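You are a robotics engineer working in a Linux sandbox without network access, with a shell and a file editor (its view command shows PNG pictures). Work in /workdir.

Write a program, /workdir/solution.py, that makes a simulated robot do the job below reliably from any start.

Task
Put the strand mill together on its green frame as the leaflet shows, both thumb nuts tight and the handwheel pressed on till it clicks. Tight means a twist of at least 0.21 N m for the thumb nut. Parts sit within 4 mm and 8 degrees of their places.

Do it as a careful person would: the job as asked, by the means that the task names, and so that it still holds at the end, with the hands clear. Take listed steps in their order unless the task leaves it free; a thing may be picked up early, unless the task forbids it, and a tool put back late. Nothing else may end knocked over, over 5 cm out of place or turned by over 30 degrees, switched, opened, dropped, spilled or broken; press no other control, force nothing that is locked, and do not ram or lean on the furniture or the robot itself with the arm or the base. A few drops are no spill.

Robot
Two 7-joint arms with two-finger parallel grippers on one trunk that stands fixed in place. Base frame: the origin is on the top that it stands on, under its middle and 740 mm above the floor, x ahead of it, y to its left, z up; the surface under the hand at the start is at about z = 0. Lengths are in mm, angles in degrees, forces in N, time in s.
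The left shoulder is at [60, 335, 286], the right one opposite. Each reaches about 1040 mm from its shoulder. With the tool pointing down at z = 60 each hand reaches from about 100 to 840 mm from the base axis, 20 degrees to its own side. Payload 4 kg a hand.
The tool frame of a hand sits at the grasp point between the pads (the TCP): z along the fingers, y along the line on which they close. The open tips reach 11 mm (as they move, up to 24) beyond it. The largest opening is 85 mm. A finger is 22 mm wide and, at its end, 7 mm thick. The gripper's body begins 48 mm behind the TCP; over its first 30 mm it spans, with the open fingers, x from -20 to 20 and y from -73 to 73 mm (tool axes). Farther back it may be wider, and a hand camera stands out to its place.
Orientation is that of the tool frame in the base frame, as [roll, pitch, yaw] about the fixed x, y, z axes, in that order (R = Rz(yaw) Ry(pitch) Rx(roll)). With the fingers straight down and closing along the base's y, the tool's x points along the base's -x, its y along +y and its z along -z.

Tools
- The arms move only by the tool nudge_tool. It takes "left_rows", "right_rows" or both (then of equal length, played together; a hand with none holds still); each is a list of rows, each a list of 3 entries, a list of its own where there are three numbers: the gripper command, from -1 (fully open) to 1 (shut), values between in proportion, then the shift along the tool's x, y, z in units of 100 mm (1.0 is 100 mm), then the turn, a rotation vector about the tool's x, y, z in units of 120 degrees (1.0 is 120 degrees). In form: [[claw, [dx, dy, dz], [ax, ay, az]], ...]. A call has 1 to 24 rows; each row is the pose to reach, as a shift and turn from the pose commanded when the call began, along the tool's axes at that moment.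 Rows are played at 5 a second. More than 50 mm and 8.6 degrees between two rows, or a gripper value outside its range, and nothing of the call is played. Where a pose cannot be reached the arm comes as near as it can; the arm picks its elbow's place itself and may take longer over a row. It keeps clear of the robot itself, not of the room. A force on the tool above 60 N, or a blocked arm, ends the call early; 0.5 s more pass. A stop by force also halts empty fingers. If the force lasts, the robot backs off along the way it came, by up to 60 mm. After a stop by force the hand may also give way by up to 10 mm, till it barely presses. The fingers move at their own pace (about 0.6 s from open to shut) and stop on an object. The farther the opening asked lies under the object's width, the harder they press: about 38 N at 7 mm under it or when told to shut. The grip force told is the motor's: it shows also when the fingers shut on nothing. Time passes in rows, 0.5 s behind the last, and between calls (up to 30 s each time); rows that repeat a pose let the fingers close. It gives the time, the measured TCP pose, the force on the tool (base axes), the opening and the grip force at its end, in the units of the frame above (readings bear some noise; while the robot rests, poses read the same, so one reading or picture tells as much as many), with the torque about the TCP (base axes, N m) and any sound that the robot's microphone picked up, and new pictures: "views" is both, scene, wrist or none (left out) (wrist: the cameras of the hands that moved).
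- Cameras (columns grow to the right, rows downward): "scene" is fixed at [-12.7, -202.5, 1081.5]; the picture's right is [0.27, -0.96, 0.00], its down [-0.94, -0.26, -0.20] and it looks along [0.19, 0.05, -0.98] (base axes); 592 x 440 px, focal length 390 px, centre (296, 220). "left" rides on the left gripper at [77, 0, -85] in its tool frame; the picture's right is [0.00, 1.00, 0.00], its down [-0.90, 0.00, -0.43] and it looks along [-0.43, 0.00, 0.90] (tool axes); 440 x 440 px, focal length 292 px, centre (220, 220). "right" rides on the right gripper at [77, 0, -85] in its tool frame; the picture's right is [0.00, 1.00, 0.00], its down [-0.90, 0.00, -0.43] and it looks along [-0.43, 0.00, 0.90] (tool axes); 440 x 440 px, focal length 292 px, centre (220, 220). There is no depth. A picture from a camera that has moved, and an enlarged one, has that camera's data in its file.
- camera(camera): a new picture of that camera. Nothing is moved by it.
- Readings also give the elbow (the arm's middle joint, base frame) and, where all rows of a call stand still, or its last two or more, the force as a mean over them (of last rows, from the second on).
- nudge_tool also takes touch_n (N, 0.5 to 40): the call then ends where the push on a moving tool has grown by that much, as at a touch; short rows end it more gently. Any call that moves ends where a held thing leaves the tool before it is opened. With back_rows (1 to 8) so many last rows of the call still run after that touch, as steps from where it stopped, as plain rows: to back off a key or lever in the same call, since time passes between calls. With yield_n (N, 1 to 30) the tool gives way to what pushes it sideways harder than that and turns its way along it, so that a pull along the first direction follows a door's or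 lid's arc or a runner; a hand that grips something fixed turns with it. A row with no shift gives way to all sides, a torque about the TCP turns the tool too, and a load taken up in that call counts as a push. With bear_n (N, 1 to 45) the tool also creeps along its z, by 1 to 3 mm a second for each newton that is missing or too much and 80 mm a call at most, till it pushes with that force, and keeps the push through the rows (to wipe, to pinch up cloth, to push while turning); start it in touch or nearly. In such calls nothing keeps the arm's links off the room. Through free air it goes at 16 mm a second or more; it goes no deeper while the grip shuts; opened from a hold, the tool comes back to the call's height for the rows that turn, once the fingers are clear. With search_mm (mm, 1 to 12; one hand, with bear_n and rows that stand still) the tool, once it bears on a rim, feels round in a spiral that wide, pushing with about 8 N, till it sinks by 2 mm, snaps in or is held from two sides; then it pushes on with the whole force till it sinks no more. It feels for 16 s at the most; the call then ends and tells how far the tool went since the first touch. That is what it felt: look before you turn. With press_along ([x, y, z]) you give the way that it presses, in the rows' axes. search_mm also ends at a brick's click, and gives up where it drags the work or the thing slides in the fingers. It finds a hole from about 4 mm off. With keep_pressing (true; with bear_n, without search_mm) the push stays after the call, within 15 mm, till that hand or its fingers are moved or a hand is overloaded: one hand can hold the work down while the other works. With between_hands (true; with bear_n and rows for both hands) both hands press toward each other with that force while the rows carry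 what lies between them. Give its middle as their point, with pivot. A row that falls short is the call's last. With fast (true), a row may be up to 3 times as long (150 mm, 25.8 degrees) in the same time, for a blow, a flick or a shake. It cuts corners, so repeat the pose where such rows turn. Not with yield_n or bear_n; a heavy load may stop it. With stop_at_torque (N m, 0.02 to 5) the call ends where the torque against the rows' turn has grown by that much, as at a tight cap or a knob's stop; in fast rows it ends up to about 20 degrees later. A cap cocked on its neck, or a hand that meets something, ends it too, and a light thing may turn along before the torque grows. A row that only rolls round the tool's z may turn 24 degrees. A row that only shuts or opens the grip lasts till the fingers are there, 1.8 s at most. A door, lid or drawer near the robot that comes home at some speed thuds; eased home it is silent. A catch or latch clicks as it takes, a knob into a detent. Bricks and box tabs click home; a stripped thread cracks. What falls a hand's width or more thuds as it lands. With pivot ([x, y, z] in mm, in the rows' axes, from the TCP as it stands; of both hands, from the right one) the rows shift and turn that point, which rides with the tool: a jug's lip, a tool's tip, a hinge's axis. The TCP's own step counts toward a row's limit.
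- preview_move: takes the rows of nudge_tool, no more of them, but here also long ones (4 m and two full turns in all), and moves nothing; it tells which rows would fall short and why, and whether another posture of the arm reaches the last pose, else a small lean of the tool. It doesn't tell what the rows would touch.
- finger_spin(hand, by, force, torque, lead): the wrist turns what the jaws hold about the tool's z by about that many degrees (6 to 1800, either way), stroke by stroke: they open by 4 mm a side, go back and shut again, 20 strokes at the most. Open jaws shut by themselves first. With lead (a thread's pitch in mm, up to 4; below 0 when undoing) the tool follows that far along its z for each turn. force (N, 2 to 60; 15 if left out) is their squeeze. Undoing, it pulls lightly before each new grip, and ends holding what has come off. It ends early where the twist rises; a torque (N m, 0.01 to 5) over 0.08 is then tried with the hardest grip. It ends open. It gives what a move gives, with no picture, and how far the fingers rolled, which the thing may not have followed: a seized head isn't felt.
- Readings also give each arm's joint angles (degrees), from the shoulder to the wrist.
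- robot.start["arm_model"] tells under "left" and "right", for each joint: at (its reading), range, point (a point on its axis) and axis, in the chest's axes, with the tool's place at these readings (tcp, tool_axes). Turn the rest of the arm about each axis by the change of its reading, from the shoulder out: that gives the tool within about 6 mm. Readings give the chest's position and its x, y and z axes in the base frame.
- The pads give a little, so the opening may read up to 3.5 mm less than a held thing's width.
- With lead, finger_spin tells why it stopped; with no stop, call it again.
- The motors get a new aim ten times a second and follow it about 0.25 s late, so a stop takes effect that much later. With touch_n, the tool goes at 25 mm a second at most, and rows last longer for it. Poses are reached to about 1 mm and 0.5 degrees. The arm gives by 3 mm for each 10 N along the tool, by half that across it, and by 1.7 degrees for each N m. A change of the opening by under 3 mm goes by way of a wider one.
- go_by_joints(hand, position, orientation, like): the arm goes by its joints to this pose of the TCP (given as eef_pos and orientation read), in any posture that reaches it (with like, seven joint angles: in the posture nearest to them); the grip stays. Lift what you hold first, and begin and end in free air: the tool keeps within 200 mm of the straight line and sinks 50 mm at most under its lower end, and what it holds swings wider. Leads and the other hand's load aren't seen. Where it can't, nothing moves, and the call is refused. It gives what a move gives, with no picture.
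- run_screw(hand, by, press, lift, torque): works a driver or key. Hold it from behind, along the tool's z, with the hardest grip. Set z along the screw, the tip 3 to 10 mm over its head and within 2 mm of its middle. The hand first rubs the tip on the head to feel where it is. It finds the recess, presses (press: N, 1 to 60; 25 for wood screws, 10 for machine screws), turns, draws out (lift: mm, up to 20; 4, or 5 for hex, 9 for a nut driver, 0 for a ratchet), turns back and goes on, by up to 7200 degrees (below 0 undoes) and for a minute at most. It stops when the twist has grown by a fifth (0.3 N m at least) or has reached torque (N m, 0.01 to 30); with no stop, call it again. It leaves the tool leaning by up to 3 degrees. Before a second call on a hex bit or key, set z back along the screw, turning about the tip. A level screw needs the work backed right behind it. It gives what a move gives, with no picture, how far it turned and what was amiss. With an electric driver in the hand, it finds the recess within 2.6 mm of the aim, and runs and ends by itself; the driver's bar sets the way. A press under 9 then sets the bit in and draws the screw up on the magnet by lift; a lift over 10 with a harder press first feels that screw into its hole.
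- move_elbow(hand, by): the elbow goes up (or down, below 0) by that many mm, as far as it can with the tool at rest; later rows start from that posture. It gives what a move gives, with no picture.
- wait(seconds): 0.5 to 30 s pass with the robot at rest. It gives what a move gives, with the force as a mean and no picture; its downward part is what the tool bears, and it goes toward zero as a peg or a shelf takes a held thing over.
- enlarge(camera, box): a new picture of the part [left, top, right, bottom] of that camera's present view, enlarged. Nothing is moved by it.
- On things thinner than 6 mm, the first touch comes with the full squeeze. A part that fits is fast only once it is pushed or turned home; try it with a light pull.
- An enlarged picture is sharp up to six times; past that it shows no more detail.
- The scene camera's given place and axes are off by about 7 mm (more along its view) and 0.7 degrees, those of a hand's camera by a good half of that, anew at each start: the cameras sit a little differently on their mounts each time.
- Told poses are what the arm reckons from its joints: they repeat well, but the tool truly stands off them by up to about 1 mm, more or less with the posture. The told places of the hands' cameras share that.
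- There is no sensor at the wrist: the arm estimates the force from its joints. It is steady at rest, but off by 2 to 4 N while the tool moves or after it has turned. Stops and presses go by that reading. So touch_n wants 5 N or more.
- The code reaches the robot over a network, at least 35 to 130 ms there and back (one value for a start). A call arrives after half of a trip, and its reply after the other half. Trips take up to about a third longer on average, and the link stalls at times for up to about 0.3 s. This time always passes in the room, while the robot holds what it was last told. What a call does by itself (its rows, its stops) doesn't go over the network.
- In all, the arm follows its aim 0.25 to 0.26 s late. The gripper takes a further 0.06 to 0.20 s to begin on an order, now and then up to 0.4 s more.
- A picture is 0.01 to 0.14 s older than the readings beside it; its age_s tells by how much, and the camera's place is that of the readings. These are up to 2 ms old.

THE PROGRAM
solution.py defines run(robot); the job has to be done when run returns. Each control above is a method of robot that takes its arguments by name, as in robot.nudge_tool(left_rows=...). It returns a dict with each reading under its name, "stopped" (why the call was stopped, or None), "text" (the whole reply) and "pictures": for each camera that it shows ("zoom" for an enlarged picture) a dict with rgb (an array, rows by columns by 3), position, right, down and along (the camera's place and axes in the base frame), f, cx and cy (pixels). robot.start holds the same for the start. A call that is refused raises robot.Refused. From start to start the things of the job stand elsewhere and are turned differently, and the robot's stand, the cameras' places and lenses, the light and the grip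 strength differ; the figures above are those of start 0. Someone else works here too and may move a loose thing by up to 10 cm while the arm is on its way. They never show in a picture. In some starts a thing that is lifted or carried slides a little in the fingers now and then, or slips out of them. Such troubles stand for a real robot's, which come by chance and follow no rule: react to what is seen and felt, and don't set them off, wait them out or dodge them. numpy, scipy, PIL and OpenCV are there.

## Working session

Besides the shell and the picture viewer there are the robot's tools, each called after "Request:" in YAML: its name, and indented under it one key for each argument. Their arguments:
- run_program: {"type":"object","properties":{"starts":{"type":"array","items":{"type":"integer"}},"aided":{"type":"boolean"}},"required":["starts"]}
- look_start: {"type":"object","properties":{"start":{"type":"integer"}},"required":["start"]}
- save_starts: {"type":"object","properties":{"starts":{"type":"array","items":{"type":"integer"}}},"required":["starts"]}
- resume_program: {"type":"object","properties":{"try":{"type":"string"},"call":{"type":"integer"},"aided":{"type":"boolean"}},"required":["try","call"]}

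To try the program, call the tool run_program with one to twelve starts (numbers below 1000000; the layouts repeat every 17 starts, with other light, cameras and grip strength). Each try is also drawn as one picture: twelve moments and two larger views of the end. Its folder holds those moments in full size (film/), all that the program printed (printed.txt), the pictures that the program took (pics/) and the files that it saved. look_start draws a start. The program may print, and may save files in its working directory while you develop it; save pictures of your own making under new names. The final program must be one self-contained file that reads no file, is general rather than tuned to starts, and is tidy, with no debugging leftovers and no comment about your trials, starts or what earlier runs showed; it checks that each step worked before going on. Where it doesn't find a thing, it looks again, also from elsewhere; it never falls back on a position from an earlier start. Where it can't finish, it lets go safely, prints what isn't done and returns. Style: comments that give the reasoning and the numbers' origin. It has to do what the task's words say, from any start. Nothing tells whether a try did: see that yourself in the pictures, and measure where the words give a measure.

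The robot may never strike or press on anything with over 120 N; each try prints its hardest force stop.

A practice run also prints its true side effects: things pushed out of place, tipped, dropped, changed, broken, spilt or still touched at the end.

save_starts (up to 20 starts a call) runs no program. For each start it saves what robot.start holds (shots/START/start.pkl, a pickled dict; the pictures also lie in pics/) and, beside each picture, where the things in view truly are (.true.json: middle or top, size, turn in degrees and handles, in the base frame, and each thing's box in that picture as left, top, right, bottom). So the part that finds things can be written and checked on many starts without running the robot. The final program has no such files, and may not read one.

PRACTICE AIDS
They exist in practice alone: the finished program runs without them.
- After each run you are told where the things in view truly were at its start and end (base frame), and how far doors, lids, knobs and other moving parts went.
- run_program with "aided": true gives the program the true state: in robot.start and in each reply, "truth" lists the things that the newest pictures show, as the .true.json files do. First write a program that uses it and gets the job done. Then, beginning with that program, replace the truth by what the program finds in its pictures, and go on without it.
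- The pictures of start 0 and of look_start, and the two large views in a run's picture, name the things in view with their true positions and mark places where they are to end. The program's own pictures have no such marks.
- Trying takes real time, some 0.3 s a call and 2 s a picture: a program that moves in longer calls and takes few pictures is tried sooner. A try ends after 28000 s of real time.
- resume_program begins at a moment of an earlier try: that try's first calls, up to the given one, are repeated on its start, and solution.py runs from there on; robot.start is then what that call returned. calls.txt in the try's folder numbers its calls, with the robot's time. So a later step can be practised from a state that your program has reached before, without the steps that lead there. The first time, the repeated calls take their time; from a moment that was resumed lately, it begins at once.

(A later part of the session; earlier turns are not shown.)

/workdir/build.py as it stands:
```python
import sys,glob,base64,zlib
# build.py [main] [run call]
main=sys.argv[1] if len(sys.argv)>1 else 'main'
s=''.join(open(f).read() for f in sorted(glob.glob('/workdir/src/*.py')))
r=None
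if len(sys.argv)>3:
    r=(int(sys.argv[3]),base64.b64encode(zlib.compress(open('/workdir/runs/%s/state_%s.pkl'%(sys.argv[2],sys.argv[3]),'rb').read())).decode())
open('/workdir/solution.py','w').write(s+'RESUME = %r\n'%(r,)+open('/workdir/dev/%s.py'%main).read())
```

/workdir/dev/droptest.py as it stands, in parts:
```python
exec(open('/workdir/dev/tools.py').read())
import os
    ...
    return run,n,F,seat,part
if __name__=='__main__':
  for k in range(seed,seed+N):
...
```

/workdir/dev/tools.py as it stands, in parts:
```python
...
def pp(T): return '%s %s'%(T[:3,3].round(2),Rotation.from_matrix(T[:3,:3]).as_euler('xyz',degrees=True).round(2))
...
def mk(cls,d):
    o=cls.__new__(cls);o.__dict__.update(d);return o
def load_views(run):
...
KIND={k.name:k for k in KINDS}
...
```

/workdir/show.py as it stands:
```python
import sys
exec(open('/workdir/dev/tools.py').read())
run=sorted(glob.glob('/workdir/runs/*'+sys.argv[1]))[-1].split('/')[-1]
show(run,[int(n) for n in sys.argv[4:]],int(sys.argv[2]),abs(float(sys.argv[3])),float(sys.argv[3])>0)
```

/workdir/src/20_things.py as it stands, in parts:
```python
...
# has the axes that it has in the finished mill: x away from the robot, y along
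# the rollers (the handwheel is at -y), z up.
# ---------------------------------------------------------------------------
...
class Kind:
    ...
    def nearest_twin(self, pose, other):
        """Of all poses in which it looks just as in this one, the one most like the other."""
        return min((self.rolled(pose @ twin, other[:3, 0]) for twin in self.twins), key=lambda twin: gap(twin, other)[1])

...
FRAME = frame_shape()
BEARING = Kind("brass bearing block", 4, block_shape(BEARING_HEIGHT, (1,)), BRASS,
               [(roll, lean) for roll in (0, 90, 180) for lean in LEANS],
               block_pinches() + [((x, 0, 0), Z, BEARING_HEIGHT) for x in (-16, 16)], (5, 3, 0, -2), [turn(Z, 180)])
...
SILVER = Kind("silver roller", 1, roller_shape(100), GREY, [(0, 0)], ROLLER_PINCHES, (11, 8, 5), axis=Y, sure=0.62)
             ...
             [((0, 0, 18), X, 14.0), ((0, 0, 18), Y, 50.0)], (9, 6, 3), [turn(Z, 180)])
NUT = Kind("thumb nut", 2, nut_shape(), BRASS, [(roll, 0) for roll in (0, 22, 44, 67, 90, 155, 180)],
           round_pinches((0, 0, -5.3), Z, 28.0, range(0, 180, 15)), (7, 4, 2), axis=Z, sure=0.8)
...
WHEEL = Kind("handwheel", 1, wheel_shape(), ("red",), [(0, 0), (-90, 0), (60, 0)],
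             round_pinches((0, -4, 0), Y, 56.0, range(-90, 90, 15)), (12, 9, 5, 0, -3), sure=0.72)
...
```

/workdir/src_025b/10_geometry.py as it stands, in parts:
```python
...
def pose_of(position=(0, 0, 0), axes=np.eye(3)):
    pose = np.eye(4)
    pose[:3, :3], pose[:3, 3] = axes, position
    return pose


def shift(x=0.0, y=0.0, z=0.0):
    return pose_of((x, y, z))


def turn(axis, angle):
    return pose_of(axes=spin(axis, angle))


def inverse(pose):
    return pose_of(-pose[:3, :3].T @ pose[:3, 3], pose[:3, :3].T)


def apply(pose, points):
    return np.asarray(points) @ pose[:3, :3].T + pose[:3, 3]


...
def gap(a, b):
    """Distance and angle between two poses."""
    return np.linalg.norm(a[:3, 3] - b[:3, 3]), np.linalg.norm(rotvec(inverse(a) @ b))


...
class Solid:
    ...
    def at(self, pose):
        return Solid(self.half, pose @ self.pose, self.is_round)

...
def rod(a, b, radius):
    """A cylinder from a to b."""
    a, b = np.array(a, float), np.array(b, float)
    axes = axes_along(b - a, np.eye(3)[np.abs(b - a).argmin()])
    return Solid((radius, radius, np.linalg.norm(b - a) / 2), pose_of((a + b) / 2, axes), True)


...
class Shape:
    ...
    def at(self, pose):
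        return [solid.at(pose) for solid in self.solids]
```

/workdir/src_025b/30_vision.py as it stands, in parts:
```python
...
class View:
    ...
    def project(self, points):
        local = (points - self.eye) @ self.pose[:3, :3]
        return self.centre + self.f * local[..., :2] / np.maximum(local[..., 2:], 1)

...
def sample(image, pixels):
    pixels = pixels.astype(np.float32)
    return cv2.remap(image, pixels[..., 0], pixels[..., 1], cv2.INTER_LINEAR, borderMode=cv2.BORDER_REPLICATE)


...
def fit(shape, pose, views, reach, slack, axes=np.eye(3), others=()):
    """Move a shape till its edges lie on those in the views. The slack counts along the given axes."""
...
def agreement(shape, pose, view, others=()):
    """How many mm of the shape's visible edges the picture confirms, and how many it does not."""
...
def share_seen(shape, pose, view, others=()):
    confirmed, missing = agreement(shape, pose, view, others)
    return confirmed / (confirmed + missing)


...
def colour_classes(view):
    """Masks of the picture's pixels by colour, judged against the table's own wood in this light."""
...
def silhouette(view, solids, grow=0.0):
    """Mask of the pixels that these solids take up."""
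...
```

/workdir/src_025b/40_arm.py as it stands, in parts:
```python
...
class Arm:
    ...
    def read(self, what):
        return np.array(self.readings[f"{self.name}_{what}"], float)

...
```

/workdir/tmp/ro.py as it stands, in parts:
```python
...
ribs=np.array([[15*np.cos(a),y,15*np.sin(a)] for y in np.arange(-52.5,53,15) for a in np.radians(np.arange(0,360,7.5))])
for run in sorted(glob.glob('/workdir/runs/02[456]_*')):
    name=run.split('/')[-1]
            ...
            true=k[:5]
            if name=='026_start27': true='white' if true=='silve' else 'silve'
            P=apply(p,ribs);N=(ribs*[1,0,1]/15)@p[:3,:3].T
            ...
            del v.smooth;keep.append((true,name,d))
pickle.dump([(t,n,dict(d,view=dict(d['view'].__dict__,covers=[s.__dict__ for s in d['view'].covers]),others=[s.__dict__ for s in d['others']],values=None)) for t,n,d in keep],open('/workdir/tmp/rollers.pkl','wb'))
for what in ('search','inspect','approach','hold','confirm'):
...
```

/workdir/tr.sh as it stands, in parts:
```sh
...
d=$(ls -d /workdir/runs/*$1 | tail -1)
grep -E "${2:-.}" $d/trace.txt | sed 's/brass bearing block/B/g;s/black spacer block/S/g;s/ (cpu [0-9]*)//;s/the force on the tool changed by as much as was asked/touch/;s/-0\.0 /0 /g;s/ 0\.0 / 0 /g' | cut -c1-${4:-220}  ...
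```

```bash
cd /workdir && cat dev/droptest.py mkexp.py && cat > tmp/ro2.py <<'EOF'
exec(open('/workdir/dev/tools.py').read())
def load_rollers():
    for t,name,d in pickle.load(open('/workdir/tmp/rollers.pkl','rb')):
        v=mk(View,d['view']);v.smooth=cv2.GaussianBlur(v.rgb.astype(np.float32),(0,0),0.9);v.covers=[mk(Solid,s) for s in v.covers]
        yield t,name,d,v,[mk(Solid,s) for s in d['others']]
if __name__=='__main__':
  rows=[]
  for t,name,d,v,others in load_rollers():
    if d['what'] not in('search','inspect','confirm'): continue
    p=d['found'][1]
    cl=colour_classes(v);logs=np.log(v.smooth+6);light=np.median(logs[cl['wood'],1])
    inside=silhouette(v,[rod((0,-59,0),(0,59,0),12).at(p)])&~silhouette(v,v.covers)
    sc=[np.subtract(*agreement(SILVER.shape,q,v,others)) for q in (p,p@turn(Z,180))]
    grey=(cl['pale']|cl['black']).astype(np.float32)
    st=[sample(grey,v.project(apply(p,np.array([[0,s*y,0] for y in range(88,98)])))[None]).mean() for s in (-1,1)]
    rows.append((t,d['what'],*[(cl['pale']&(logs[...,1]>light+k))[inside].mean() for k in (0,0.1,0.2,0.3)],sc[0]-sc[1],*st)) if name!='026_start27' else print(t,d['what'],(cl['pale']&(logs[...,1]>light+.2))[inside].mean(),sc,st)
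  for what in ('search','inspect','confirm'):
    for true in('silve','white'):
        a=np.array([r[2:] for r in rows if r[0]==true and r[1]==what])
        print(what,true,len(a),'min',a.min(0),'med',np.median(a,0),'max',a.max(0))
EOF
python3 tmp/ro2.py
```

```text
exec(open('/workdir/dev/tools.py').read())
import os
TRACE['quiet']|={'plan'}
seed=int(sys.argv[1]);N=int(sys.argv[2]);only=sys.argv[3] if len(sys.argv)>3 else ''
def states():
    out=[]
    for d in sorted(glob.glob('/workdir/runs/02[4-9]_*')+glob.glob('/workdir/runs/03*_*')):
        if not os.path.exists(d+'/trace.txt'): continue
        for l in open(d+'/trace.txt'):
            if l.startswith('STEP') and only in l: out.append((d.split('/')[-1],int(l.split('(cpu')[0].split()[-2])))
    return out
S=states()
def setup(k):
    rng=np.random.default_rng(k)
    run,n=S[rng.integers(len(S))];F=load_state(run,n);b=F.bench
    for p in b.parts: p.__dict__.setdefault('misses',0)
    for a,new in zip(F.seats,leaflet_steps()): new.part,new.done=a.part,a.done;a.__dict__=new.__dict__
    seat=next(s for s in F.seats if not s.done)
    part=rng.choice([p for p in b.lying() if not p.fitted and p.kind is seat.kind]);kind=part.kind
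    floors=Obstacles([cuboid((-500,1000),(-1500,1500),(-200,0)),*[s.grown(0.5) for s in b.boards],FRAME.at(b.frame)[0]])
    rest_=Obstacles(b.mill(part)+b.cradles+b.boards+MAST+b.backdrop+b.clutter)
    while True:
        R=spin(Z,rng.uniform(0,360))@kind.flat_rests()[rng.integers(len(kind.flat_rests()))]
        c=part.centre+(b.frame[:3,3]-part.centre)*rng.uniform(0,1)*(rng.random()<.4)+rng.normal(0,30,3)
        lev=10 if floors.clearance(np.array([[*c[:2],8.]]))<0 else 0
        c[2]=lev-((kind.skin-kind.middle)@R[2]).min()
        T=pose_of(c-R@kind.middle,R)
        if rest_.clearance(apply(T,kind.skin))>-0.1: break
    part.pose=kind.tidied(T)
    return run,n,F,seat,part
if __name__=='__main__':
  for k in range(seed,seed+N):
    run,n,F,seat,part=setup(k);b=F.bench;t=time.time();log=[]
    start=pp(inverse(b.frame)@part.pose)
    for i in range(7):
        P=Planner(b,part);plan=P.carry(part.pose,seat.ways(b.frame),seat.lean)
        if plan: log.append('seat(%d)'%lean_of(part.pose@plan.grip.tool));break
        plan=P.stopover(seat)
        if not plan: log.append('NO GRIP');break
        log.append('%d(%d,%d)'%(part.kind.tip_over(plan.way[-1],seat.place),lean_of(part.pose@plan.grip.tool),lean_of(plan.way[-1]@plan.grip.tool)))
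        part.pose=part.kind.tidied(nudged(plan.way[-1],np.r_[0,0,0,np.random.normal(0,.002,3)]))
    else: log.append('LOOP')
    print(k,run,n,part.kind.name,start,' '.join(log),'%.0fs'%(time.time()-t),flush=True)
import sys,subprocess
# mkexp.py expfile run call : run() resumes the state and calls experiment(fitter, robot)
open('/workdir/dev/_exp.py','w').write(open('/workdir/dev/main.py').read()+'\n\n'+open(sys.argv[1]).read())
subprocess.run(['python3','/workdir/build.py','_exp']+sys.argv[2:])
silve search 0.40056480380499404 [np.float64(674.6772313200241), np.float64(609.897155980827)] [np.float32(0.790625), np.float32(0.0)]
white search 0.9814064953309644 [np.float64(416.9699653620107), np.float64(396.194992761638)] [np.float32(0.0), np.float32(0.0)]
white inspect 0.9717536288740682 [np.float64(442.04784218615583), np.float64(414.14866736025584)] [np.float32(0.0), np.float32(0.0)]
white inspect 0.9724220623501199 [np.float64(412.46642116724814), np.float64(391.5233982096328)] [np.float32(0.0), np.float32(0.0)]
white confirm 0.8352484590213834 [np.float64(392.6778620620736), np.float64(400.94309778322963)] [np.float32(0.0), np.float32(0.0)]
silve inspect 0.19293149358508835 [np.float64(408.39246349909604), np.float64(432.4086181017218)] [np.float32(0.0), np.float32(1.0)]
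silve inspect 0.48319723618090454 [np.float64(436.19416526350466), np.float64(413.0393888167596)] [np.float32(1.0), np.float32(0.0)]
silve confirm 0.24387156941113775 [np.float64(400.96201654852257), np.float64(477.3936040055625)] [np.float32(0.0), np.float32(1.0)]
search silve 25 min [0.45 0.32 0.2  0.13 7.67 0.   0.  ] med [ 0.6   0.49  0.38  0.3  45.5   1.    0.  ] max [ 0.77  0.66  0.55  0.46 97.5   1.    1.  ]
search white 25 min [  0.94   0.92   0.87   0.79 -29.86   0.     0.  ] med [ 0.99  0.98  0.97  0.94 28.9   0.    0.  ] max [ 1.    1.    0.99  0.96 78.9   0.    0.  ]
inspect silve 46 min [  0.37   0.24   0.16   0.1  -24.77   1.     0.  ] med [ 0.59  0.46  0.35  0.27 39.47  1.    0.  ] max [ 0.71  0.6   0.5   0.44 91.    1.    0.  ]
inspect white 42 min [  0.96   0.93   0.84   0.   -28.38   0.     0.  ] med [0.98 0.97 0.92 0.83 7.43 0.   0.  ] max [ 1.    1.    0.99  0.97 55.74  0.    0.  ]
confirm silve 23 min [  0.33   0.23   0.16   0.11 -11.68   1.     0.  ] med [ 0.58  0.36  0.22  0.14 40.36  1.    0.  ] max [ 0.74  0.58  0.45  0.35 94.    1.    0.  ]
confirm white 22 min [  0.91   0.87   0.83   0.73 -36.78   0.     0.  ] med [0.99 0.99 0.99 0.98 3.24 0.   0.  ] max [ 1.    1.    0.99  0.99 37.15  1.    1.  ]
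```

```bash
cd /workdir && cat > tmp/fl.py <<'EOF'
exec(open('/workdir/dev/tools.py').read())
rows=collections.defaultdict(list);keep=[]
for run in sorted(glob.glob('/workdir/runs/02[456]_*')):
    name=run.split('/')[-1]
    V=load_views(name)
    for n,d in V.items():
        if d['found'] and d['what'] in('inspect','confirm','hold') and d['found'][0] in('brass bearing block','thumb nut','handwheel'):
            k,p=d['found'];v=d['view'];kind=KIND[k];others=d['others']
            M=pose_of(kind.middle if kind is NUT else (0,0,0))
            flips=[p]+[p@M@turn(a,r)@inverse(M) for a,r in {'b':[(X,180),(X,90),(X,-90)],'t':[(X,180)],'h':[(Z,180)]}[k[0]]]
            if kind is NUT: flips.append(p@shift(z=-10.3)@turn(X,180))
            sc=[share_seen(kind.shape,fit(kind.shape,q,[v],2,(2,)*6,others=others),v,others) for q in flips]
            rows[k,d['what']].append((round(sc[0]-max(sc[1:]),2),round(sc[0],2),name[1:].replace('_start','s'),n))
for k,r in rows.items():
    r.sort();print(k,len(r),'med',r[len(r)//2][0],' '.join('%.2f/%.2f:%s#%d'%x for x in r[:6]))
EOF
python3 tmp/fl.py
```

```text
('thumb nut', 'inspect') 158 med 0.37 -0.08/0.70:24s7#32 -0.06/0.85:24s7#42 0.04/0.84:26s21#116 0.04/0.85:26s21#117 0.04/0.85:26s21#125 0.05/0.85:26s21#115
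('thumb nut', 'hold') 109 med 0.37 0.24/0.99:25s9#115 0.30/0.99:26s18#129 0.30/1.00:24s1#134 0.31/1.00:26s27#122 0.32/0.98:25s16#142 0.32/0.99:25s9#127
('brass bearing block', 'inspect') 251 med 0.12 -0.07/0.84:25s16#30 -0.06/0.89:26s40#28 -0.06/0.90:25s12#38 -0.03/0.87:25s16#54 -0.03/0.96:24s0#31 -0.01/0.91:25s0#51
('brass bearing block', 'hold') 229 med 0.08 -0.10/0.90:26s40#27 -0.08/0.32:26s18#83 -0.05/0.92:26s20#27 -0.05/0.95:24s0#35 -0.04/0.94:25s15#47 -0.04/0.94:26s22#30
('brass bearing block', 'confirm') 95 med 0.02 -0.06/0.92:25s0#30 -0.04/0.96:25s12#36 -0.02/0.96:24s5#37 -0.02/0.98:25s14#40 -0.02/0.98:25s15#50 -0.01/0.99:24s0#30
('thumb nut', 'confirm') 44 med 0.34 0.30/0.85:26s20#106 0.31/0.93:25s12#112 0.31/0.95:25s8#143 0.32/0.97:26s18#135 0.33/0.95:24s1#129 0.33/0.95:24s5#143
('handwheel', 'inspect') 60 med 0.14 -0.07/0.93:26s27#141 -0.02/0.96:26s27#142 -0.01/0.81:26s27#223 0.01/0.92:26s27#233 0.02/0.85:25s14#121 0.04/0.88:26s40#126
('handwheel', 'hold') 104 med 0.03 -0.12/0.78:26s27#183 -0.12/0.79:26s27#193 -0.11/0.78:26s27#177 -0.10/0.79:26s27#174 -0.10/0.79:26s27#230 -0.10/0.84:26s27#190
('handwheel', 'confirm') 19 med -0.01 -0.04/0.84:25s16#157 -0.02/0.85:25s15#156 -0.02/0.86:25s7#142 -0.02/0.87:25s12#133 -0.02/0.87:26s18#144 -0.02/0.88:24s2#141
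```

```bash
cd /workdir && cat > tmp/fl2.py <<'EOF'
exec(open('/workdir/dev/tools.py').read())
rows=collections.defaultdict(list);tot=collections.Counter()
for run in sorted(glob.glob('/workdir/runs/02[456]_*')):
    name=run.split('/')[-1]
    V=load_views(name)
    for n,d in V.items():
        if d['what']=='inspect':
            k=d['values'][0];tot[k,bool(d['found'])]+=1
        if d['found'] and d['what']=='inspect':
            k,p=d['found'];v=d['view'];kind=KIND[k];others=d['others']
            old=d['values'][1]
            if gap(kind.nearest_twin(p,old),old)[1]>15: print(name,n,k,'differs from before by %.0f'%gap(kind.nearest_twin(p,old),old)[1],pp(old),pp(p))
            if kind in(BEARING,WHEEL):
                flips=[p]+[p@turn(a,r) for a,r in {'b':[(X,180)],'h':[(Z,180)]}[k[0]]]
                sc=[np.subtract(*agreement(kind.shape,fit(kind.shape,q,[v],2,(2,)*6,others=others),v,others)) for q in flips]
                rows[k].append((sc[0]-max(sc[1:]),sc[0],name[1:].replace('_start','s'),n))
print(tot)
for k,r in rows.items():
    r.sort();print(k,len(r),'med',r[len(r)//2][0],' '.join('%.0f/%.0f:%s#%d'%x for x in r[:10]))
EOF
python3 tmp/fl2.py 2>&1 | grep -v -i "warn\|print("
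```

```text
024_start1 119 thumb nut differs from before by 26 [369.28  30.45  10.05] [-13.73   0.    15.75] [368.94  29.89  10.41] [ 13.04  -3.51 -10.85]
025_start14 110 thumb nut differs from before by 15 [437.86 164.05  17.11] [-0.    0.    1.85] [437.4  163.21  12.11] [  15.01   -0.09 -157.55]
025_start15 75 black spacer block differs from before by 90 [336.  264.   25.5] [ 0.  0. 30.] [340.35 259.    17.66] [90.14 -0.71 30.36]
025_start15 76 black spacer block differs from before by 89 [336.  264.   25.5] [ 0.  0. 30.] [340.72 258.41  18.19] [-88.7   -0.41  30.55]
026_start18 110 thumb nut differs from before by 15 [367.53  30.16  15.7 ] [-0.    0.   29.68] [369.21  29.81  11.7 ] [-15.3   -1.05  -3.57]
026_start18 112 thumb nut differs from before by 16 [369.21  29.81  11.7 ] [-15.33   0.     0.25] [368.99  30.29  14.4 ] [ -0.51   0.24 179.76]
026_start18 113 thumb nut differs from before by 21 [369.21  29.81  11.7 ] [-15.33   0.     0.25] [369.75  31.11  11.25] [  9.22   3.64 -86.13]
026_start23 120 brass bearing block differs from before by 17 [362.31  45.5   10.87] [-178.09   12.59  -97.45] [362.36  43.32   3.05] [-179.61   -4.38  -98.33]
026_start27 44 silver roller differs from before by 177 [ 201.77 -134.63   32.71] [-1.88  0.    9.48] [ 201.23 -133.55   30.71] [  -0.93    0.3  -170.64]
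026_start27 141 handwheel differs from before by 90 [372.   -97.    27.72] [0. 0. 0.] [ 372.53 -110.33    8.06] [-89.4    2.13 -14.93]
026_start27 142 handwheel differs from before by 89 [372.   -97.    27.72] [0. 0. 0.] [ 372.35 -110.96    4.26] [-89.01   0.64 -10.81]
026_start27 147 handwheel differs from before by 178 [ 362.47 -102.5    27.72] [ 0.  0. 60.] [ 359.7  -106.3    26.24] [   0.76   -1.66 -122.19]
026_start27 187 handwheel differs from before by 180 [ 362.47 -102.5    27.72] [ 0.  0. 60.] [ 362.25 -101.97   26.46] [   0.45   -2.75 -120.45]
026_start27 232 handwheel differs from before by 39 [ 247.89 -131.39   30.7 ] [ 78.69 -24.92 134.67] [ 247.21 -130.92   26.73] [ 94.95 -28.61  91.41]
026_start27 233 handwheel differs from before by 180 [ 247.89 -131.39   30.7 ] [ 78.69 -24.92 134.67] [ 248.22 -132.08   28.95] [-116.6     0.73 -161.32]
Counter({('brass bearing block', True): 251, ('thumb nut', True): 158, ('black spacer block', True): 154, ('handwheel', True): 60, ('silver roller', True): 48, ('white roller', True): 44, ('top plate', True): 44, ('black spacer block', False): 18, ('thumb nut', False): 17, ('top plate', False): 7, ('handwheel', False): 4, ('white roller', False): 3, ('brass bearing block', False): 1, ('silver roller', False): 1})
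brass bearing block 251 med 79.35261932800799 -8/179:25s16#30 -1/208:25s12#38 4/213:26s40#28 11/152:25s13#39 12/233:24s0#31 12/196:25s16#54 23/245:26s18#20 24/249:25s0#31 26/247:25s15#43 26/247:26s40#29
handwheel 60 med 60.08201043901056 -0/144:26s27#147 1/225:26s27#141 12/148:26s27#223 16/206:26s27#142 16/148:26s27#187 23/176:26s27#186 24/173:26s27#212 25/183:26s27#232 31/179:26s27#170 31/225:26s27#233
```

```bash
cd /workdir && sed -n '/STEP handwheel/,$p' runs/026_start27/trace.txt | grep -E '^(plan|hold|TROUBLE|shut|set down|felt|inspected)' | sed 's/ (cpu [0-9]*)//;s/-0\.0 /0 /g;s/ 0\.0 / 0 /g' | cut -c1-150 | head -64
```

```text
inspected <289.5 -199.9 37.7 | 0 0.0 9.6> 10.24
plan handwheel left <0.0 -5.3 7.6 | 180.0 10.0 -90.0> 56.00 74.00 10.00 10.00 <270.3 14.8 49.0 | 0 0.0 0.1>
shut 56.10 56.00 <290.7 -205.1 45.2 | 179.9 10.3 -81.5> <290.7 -204.8 45.4 | 179.9 10.3 -81.5> [-0.40 0.70 -0.70]
hold <-0.8 -0.3 -0.1 | -0.5 1.5 -0.2> [0.92 0.92] 56.10 #135
hold <0.5 -0.1 -0.3 | -0.4 0.2 0.0> [0.90 0.88] 56.10 #136
hold <0.1 -0.1 -0.1 | -0.3 -0.3 -0.2> [0.93 0.93] 56.10 #138
felt <-0.5 -105.2 49.1 | -0.1 -0.1 -0.0> 10.34 [0.10 0.20 0.20]
felt <-4.3 -94.4 45.4 | -1.2 -0.9 -0.4> -0.57 [1.10 1.50 -0.10]
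hold <8.9 -0.3 7.9 | 0.1 22.6 0.1> [0.42 0.17] 54.80 #139
TROUBLE the handwheel has shifted in the fingers
hold <8.7 -0.3 9.9 | 0 21.2 0.2> [0.33 0.13] 54.80 #140
set down <372.2 -102.7 35.0 | -178.8 11.2 -90.3> <371.6 -102.5 34.7 | -178.9 11.4 -90.4> [0.00 0.90 3.00]
inspected <371.7 -110.8 6.6 | -92.0 3.8 -12.8> -3.48
plan handwheel left <2.2 -17.3 8.3 | 161.9 33.6 -100.3> 56.00 74.00 57.93 37.70 <270.3 14.8 49.0 | 0 0.0 0.1>
shut 56.10 56.00 <377.4 -103.1 22.2 | 174.2 -57.4 -114.7> <376.6 -103.6 22.1 | 174.5 -57.3 -114.9> [1.00 1.30 -0.40]
hold <0.3 0 1.0 | 0.4 0.1 0.1> [0.87 0.90] 56.10 #145
TROUBLE go_by_joints was refused: it found no way there; nothing moved
hold <2.3 0 -2.7 | 0.2 -2.1 0.6> [0.96 0.93] 56.10 #146
set down <376.3 -108.2 36.1 | 161.8 32.3 -39.0> <375.9 -107.8 35.9 | 162.1 32.0 -38.7> [-1.90 1.10 5.30]
inspected <360.2 -107.2 28.0 | 0.6 -11.3 58.0> -1.72
plan handwheel right <0.0 -5.3 7.6 | 180.0 -10.0 90.0> 56.00 74.00 15.49 10.00 <270.3 14.8 49.0 | 0 0.0 0.1>
shut 55.70 56.00 <363.8 -111.3 34.9 | 168.8 -10.0 149.5> <363.9 -110.9 35.0 | 168.5 -10.0 149.7> [-1.10 -0.70 0.60]
hold <-0.8 0.2 0.5 | 0 1.1 -0.3> [0.94 0.90] 55.70 #151
hold <0.1 0 0 | 0 -0.1 -0.2> [0.93 0.93] 55.70 #152
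hold <1.8 0.1 -1.4 | 0 -2.6 0.0> [0.99 0.98] 55.70 #154
felt <0.2 -103.7 48.7 | 0 0 0.0> 9.06 [-0.60 -0.60 -0.50]
felt <0.4 -95.8 47.3 | -0.2 0.4 -0.5> 1.16 [-1.10 -2.50 0.50]
hold <-4.2 -0.1 2.1 | 0 20.3 0.1> [0.93 0.90] 55.70 #155
TROUBLE the handwheel has slid too far in the fingers
hold <0.3 0.1 -0.3 | 0 -0.1 0.2> [0.96 0.92] 55.70 #157
set down <371.7 -98.7 35.7 | 179.8 8.3 90.1> <371.8 -99.1 35.3 | 180.0 8.5 89.9> [0.40 1.10 -0.40]
inspected <366.0 -97.0 28.1 | -1.0 -6.2 -0.1> -1.20
plan handwheel left <0.0 -5.3 7.6 | 180.0 -10.0 90.0> 56.00 74.00 10.92 10.00 <270.3 14.8 49.0 | 0 0.0 0.1>
shut 55.70 56.00 <365.6 -102.3 35.4 | 173.7 -10.0 91.5> <365.3 -102.0 35.2 | 173.7 -9.8 91.4> [0.60 0.30 0.70]
hold <-1.0 -0.2 1.2 | -0.1 1.0 0.2> [0.92 0.87] 55.70 #162
hold <0.0 0 0 | 0 0 -0.0> [0.93 0.93] 55.70 #163
hold <2.4 0 -1.7 | 0 -2.2 -0.1> [0.97 0.96] 55.70 #165
felt <-0.9 -105.6 49.0 | 0 -0.1 0.0> 11.14 [0.90 -1.30 0.20]
felt <0.5 -95.5 48.4 | 0.5 0 -0.5> 1.14 [1.60 -3.00 -2.50]
hold <-5.0 0.1 3.8 | -0.1 21.7 -0.3> [0.88 0.79] 55.20 #166
TROUBLE the handwheel has slid too far in the fingers
hold <0 0 0 | -0.1 -0.1 -0.3> [0.91 0.91] 55.20 #168
set down <367.0 -99.7 36.9 | 179.8 10.2 119.4> <367.1 -99.2 37.3 | -180.0 10.5 119.5> [-1.20 2.20 4.20]
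inspected <366.3 -98.8 27.7 | 0 0.0 31.0> -0.65
plan handwheel right <0.0 -5.3 7.6 | 180.0 10.0 -90.0> 56.00 74.00 10.00 10.00 <270.3 14.8 49.0 | 0 0.0 0.1>
shut 54.80 56.00 <368.9 -103.6 35.6 | -179.9 10.4 -59.9> <368.7 -103.7 35.1 | -179.9 10.4 -59.7> [-0.60 -0.90 -0.30]
hold <0.8 0.1 0.3 | -0.1 -1.9 -0.4> [0.80 0.78] 54.80 #174
hold <-1.6 0 0.3 | 0.1 4.0 -0.2> [0.81 0.81] 54.80 #175
hold <0 0 0 | 0.1 0 0.0> [0.78 0.78] 54.80 #177
felt <-0.3 -105.5 48.5 | 0.3 0.1 -0.1> 10.70 [-0.90 -2.60 -1.00]
felt <-2.5 -88.1 45.0 | -4.0 -0.1 -0.1> -7.30 [-2.30 -0.50 -2.60]
hold <1.0 0 0.3 | 0 -4.5 0.1> [0.81 0.81] 54.80 #178
hold <0 0 0 | 0 -0.1 -0.0> [0.84 0.83] 54.80 #180
felt <-0.4 -105.2 48.4 | 0.2 0.1 -0.2> 10.09 [0.20 1.10 0.40]
felt <-1.4 -89.7 44.8 | -1.7 0 -0.9> -5.72 [1.80 -0.50 -0.10]
hold <1.2 0 0.1 | 0.1 -3.9 -0.2> [0.81 0.81] 54.80 #181
hold <0.2 0 -0.2 | 0.1 -0.2 -0.1> [0.83 0.80] 54.80 #183
felt <-0.7 -105.5 48.7 | 0.2 0.2 -0.1> 10.82 [-0.20 -0.90 0.00]
felt <-2.9 -90.9 45.1 | 2.2 -0.5 -1.1> -3.58 [0.60 -2.10 -0.30]
TROUBLE the handwheel does not click
hold <0.3 0.1 0.5 | 0.1 -2.9 0.4> [0.76 0.75] 54.80 #184
set down <365.9 -103.6 35.8 | 179.9 0.4 -30.1> <365.8 -104.1 36.6 | 179.6 0.4 -30.2> [-1.60 -1.70 4.00]
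inspected <362.8 -102.4 28.0 | 0.7 2.8 60.1> -1.69
plan handwheel left <-1.9 -6.6 7.0 | -164.1 19.3 -84.6> 56.00 74.00 23.87 24.81 <270.3 14.8 49.0 | 0 0.0 0.1>
```

```bash
cd /workdir && grep -B14 -A8 'passed its limit' runs/026_start27/trace.txt | sed 's/ (cpu [0-9]*)//;s/-0\.0 /0 /g;s/ 0\.0 / 0 /g' | cut -c1-170 | head -40; grep -B6 -A2 'no way there' runs/026_start27/trace.txt | cut -c1-170; python3 show.py 026_start18 4 0.8 110 111 112 113
```

```text
inspect handwheel <361.0 -108.0 27.7 | 0 0.0 90.0> <361.0 -108.8 26.8 | 0.5 -1.4 89.9> #224
inspected <361.0 -108.8 27.7 | 0 0 89.6> -0.87
plan handwheel left <0.0 -5.3 7.6 | 180.0 10.0 -90.0> 56.00 74.00 10.00 10.00 <270.3 14.8 49.0 | 0 0.0 0.1>
approach 90.00 <361.1 -108.2 27.8 | 0.2 0 88.9> 0.72 #225
approach 45 <360.9 -108.3 27.3 | -0.4 0 89.8> 0.81 #226
shut 54.80 56.00 <366.0 -108.5 35.1 | -179.8 9.6 0.1> <366.2 -108.4 34.9 | -180.0 9.6 -0.2> [-1.20 -0.20 -0.20]
hold <1.1 -0.3 -0.1 | 0.1 -2.5 0.0> [0.86 0.81] 54.80 #227
hold <-1.6 0 0.5 | -0.4 3.9 0.4> [0.80 0.79] 54.80 #228
sight <-0.5 -0.2 -0.1 | 0 0 0.2> 0.96 #229
hold <0.4 0 -0.4 | -0.2 -0.2 -0.1> [0.79 0.79] 54.80 #230
call 888 nudge_tool stopped in row 6 (left hand): the force on the tool changed by as much as was asked []
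felt <0.4 -105.7 49.1 | 0.1 -0.3 0.2> 10.51 [-1.70 -1.30 0.50]
call 889 nudge_tool stopped in row 2 (left hand): it sank and bears again, or is held from two sides [the left tool went since the first touch: [-0.1, 17.5, -3.0]]
felt <0.0 -88.3 45.8 | -1.0 0 -0.0> -6.99 [1.00 -0.40 -1.40]
call 892 nudge_tool stopped in row 5 (left hand): the force on the tool passed its limit at 62 N (the readings are from after the stop) [stops so far: 1, the hardest at 6
TROUBLE stopped in row 5 (left hand): the force on the tool passed its limit at 62 N (the readings are from after the stop); the commanded pose is now the measured one
try 892
call 894 nudge_tool stopped in row 8 (left hand): the held thing left the tool [stops so far: 1, the hardest at 62 N]
set down <367.4 -111.2 32.4 | -179.8 11.4 30.4> <367.3 -111.1 35.2 | -179.5 11.1 30.4> [1.30 0.10 -0.60]
search [243.46 -132.78 10.00] [53.98 53.66] [handwheel] [handwheel <247.9 -131.4 30.7 | 78.7 -24.9 134.7>] #231
inspect handwheel <247.9 -131.4 30.7 | 78.7 -24.9 134.7> <247.2 -130.9 26.7 | 94.9 -28.6 91.4> #232
inspect handwheel <247.9 -131.4 30.7 | 78.7 -24.9 134.7> <248.2 -132.1 29.0 | -116.6 0.7 -161.3> #233
inspected <247.2 -130.9 27.7 | 94.9 -28.6 91.4> -0.95
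TROUBLE no grip reaches the handwheel
inspected <371.7 -110.8 6.6 | -92.0 3.8 -12.8> -3.48 (cpu 206)
plan handwheel left <2.2 -17.3 8.3 | 161.9 33.6 -100.3> 56.00 74.00 57.93 37.70 <270.3 14.8 49.0 | 0.0 0.0 0.1> (cpu 207)
approach 90.00 <371.2 -111.2 5.7 | -91.8 3.6 -14.2> 0.79 #143 (cpu 207)
approach 45 <371.3 -111.3 5.1 | -91.6 3.5 -14.5> 0.85 #144 (cpu 208)
shut 56.10 56.00 <377.4 -103.1 22.2 | 174.2 -57.4 -114.7> <376.6 -103.6 22.1 | 174.5 -57.3 -114.9> [1.00 1.30 -0.40] (cpu 208)
hold <0.3 -0.0 1.0 | 0.4 0.1 0.1> [0.87 0.90] 56.10 #145 (cpu 209)
TROUBLE go_by_joints was refused: it found no way there; nothing moved (cpu 210)
try 552 (cpu 210)
hold <2.3 0.0 -2.7 | 0.2 -2.1 0.6> [0.96 0.93] 56.10 #146 (cpu 212)
```

View /workdir/tmp/m.png

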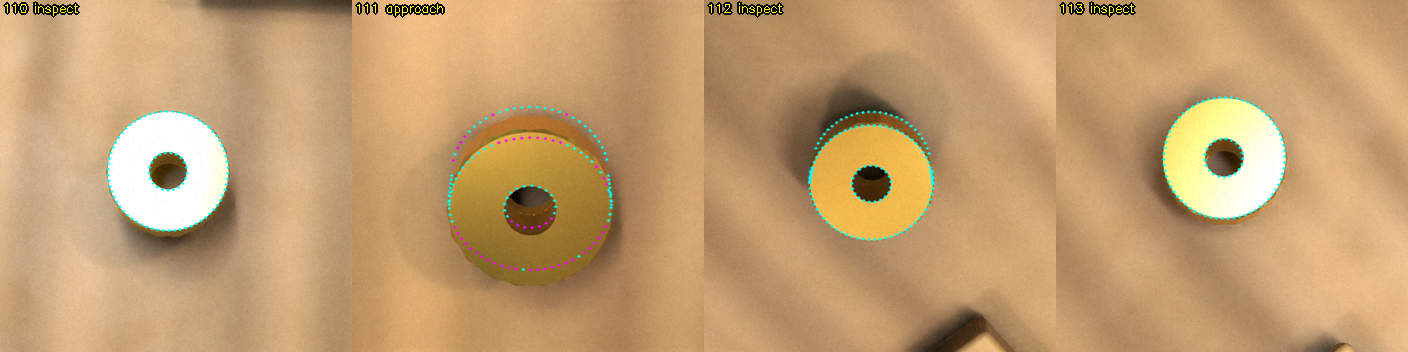

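```bash
cd /workdir && cat runs/02[456]_*/printed.txt | grep -E "left the tool|slipped|shifted|no longer|not seen|cannot be made" | sed 's/stopped.*left the tool.*/SLIP/;s/the .* has slipped.*/SLIP/;s/^left //;s/^right //' | sort | uniq -c; python3 show.py 026_start27 4 0.8 231 232 233 141 142 147 148 149
```

```text
      1 handwheel: the handwheel has shifted in the fingers
      7 lower bearing block: SLIP
      2 lower bearing block: the brass bearing block is not seen where it lay
      2 lower bearing block: the brass bearing block no longer lies where it did
      7 lower bearing block: the thumb nut no longer lies where it did
      6 spacer block: SLIP
      1 spacer block: the black spacer block has shifted in the fingers
      9 spacer block: the black spacer block no longer lies where it did
      1 thumb nut: SLIP
      2 thumb nut: the thumb nut is not seen where it lay
      6 upper bearing block: SLIP
      1 upper bearing block: the brass bearing block has shifted in the fingers
```

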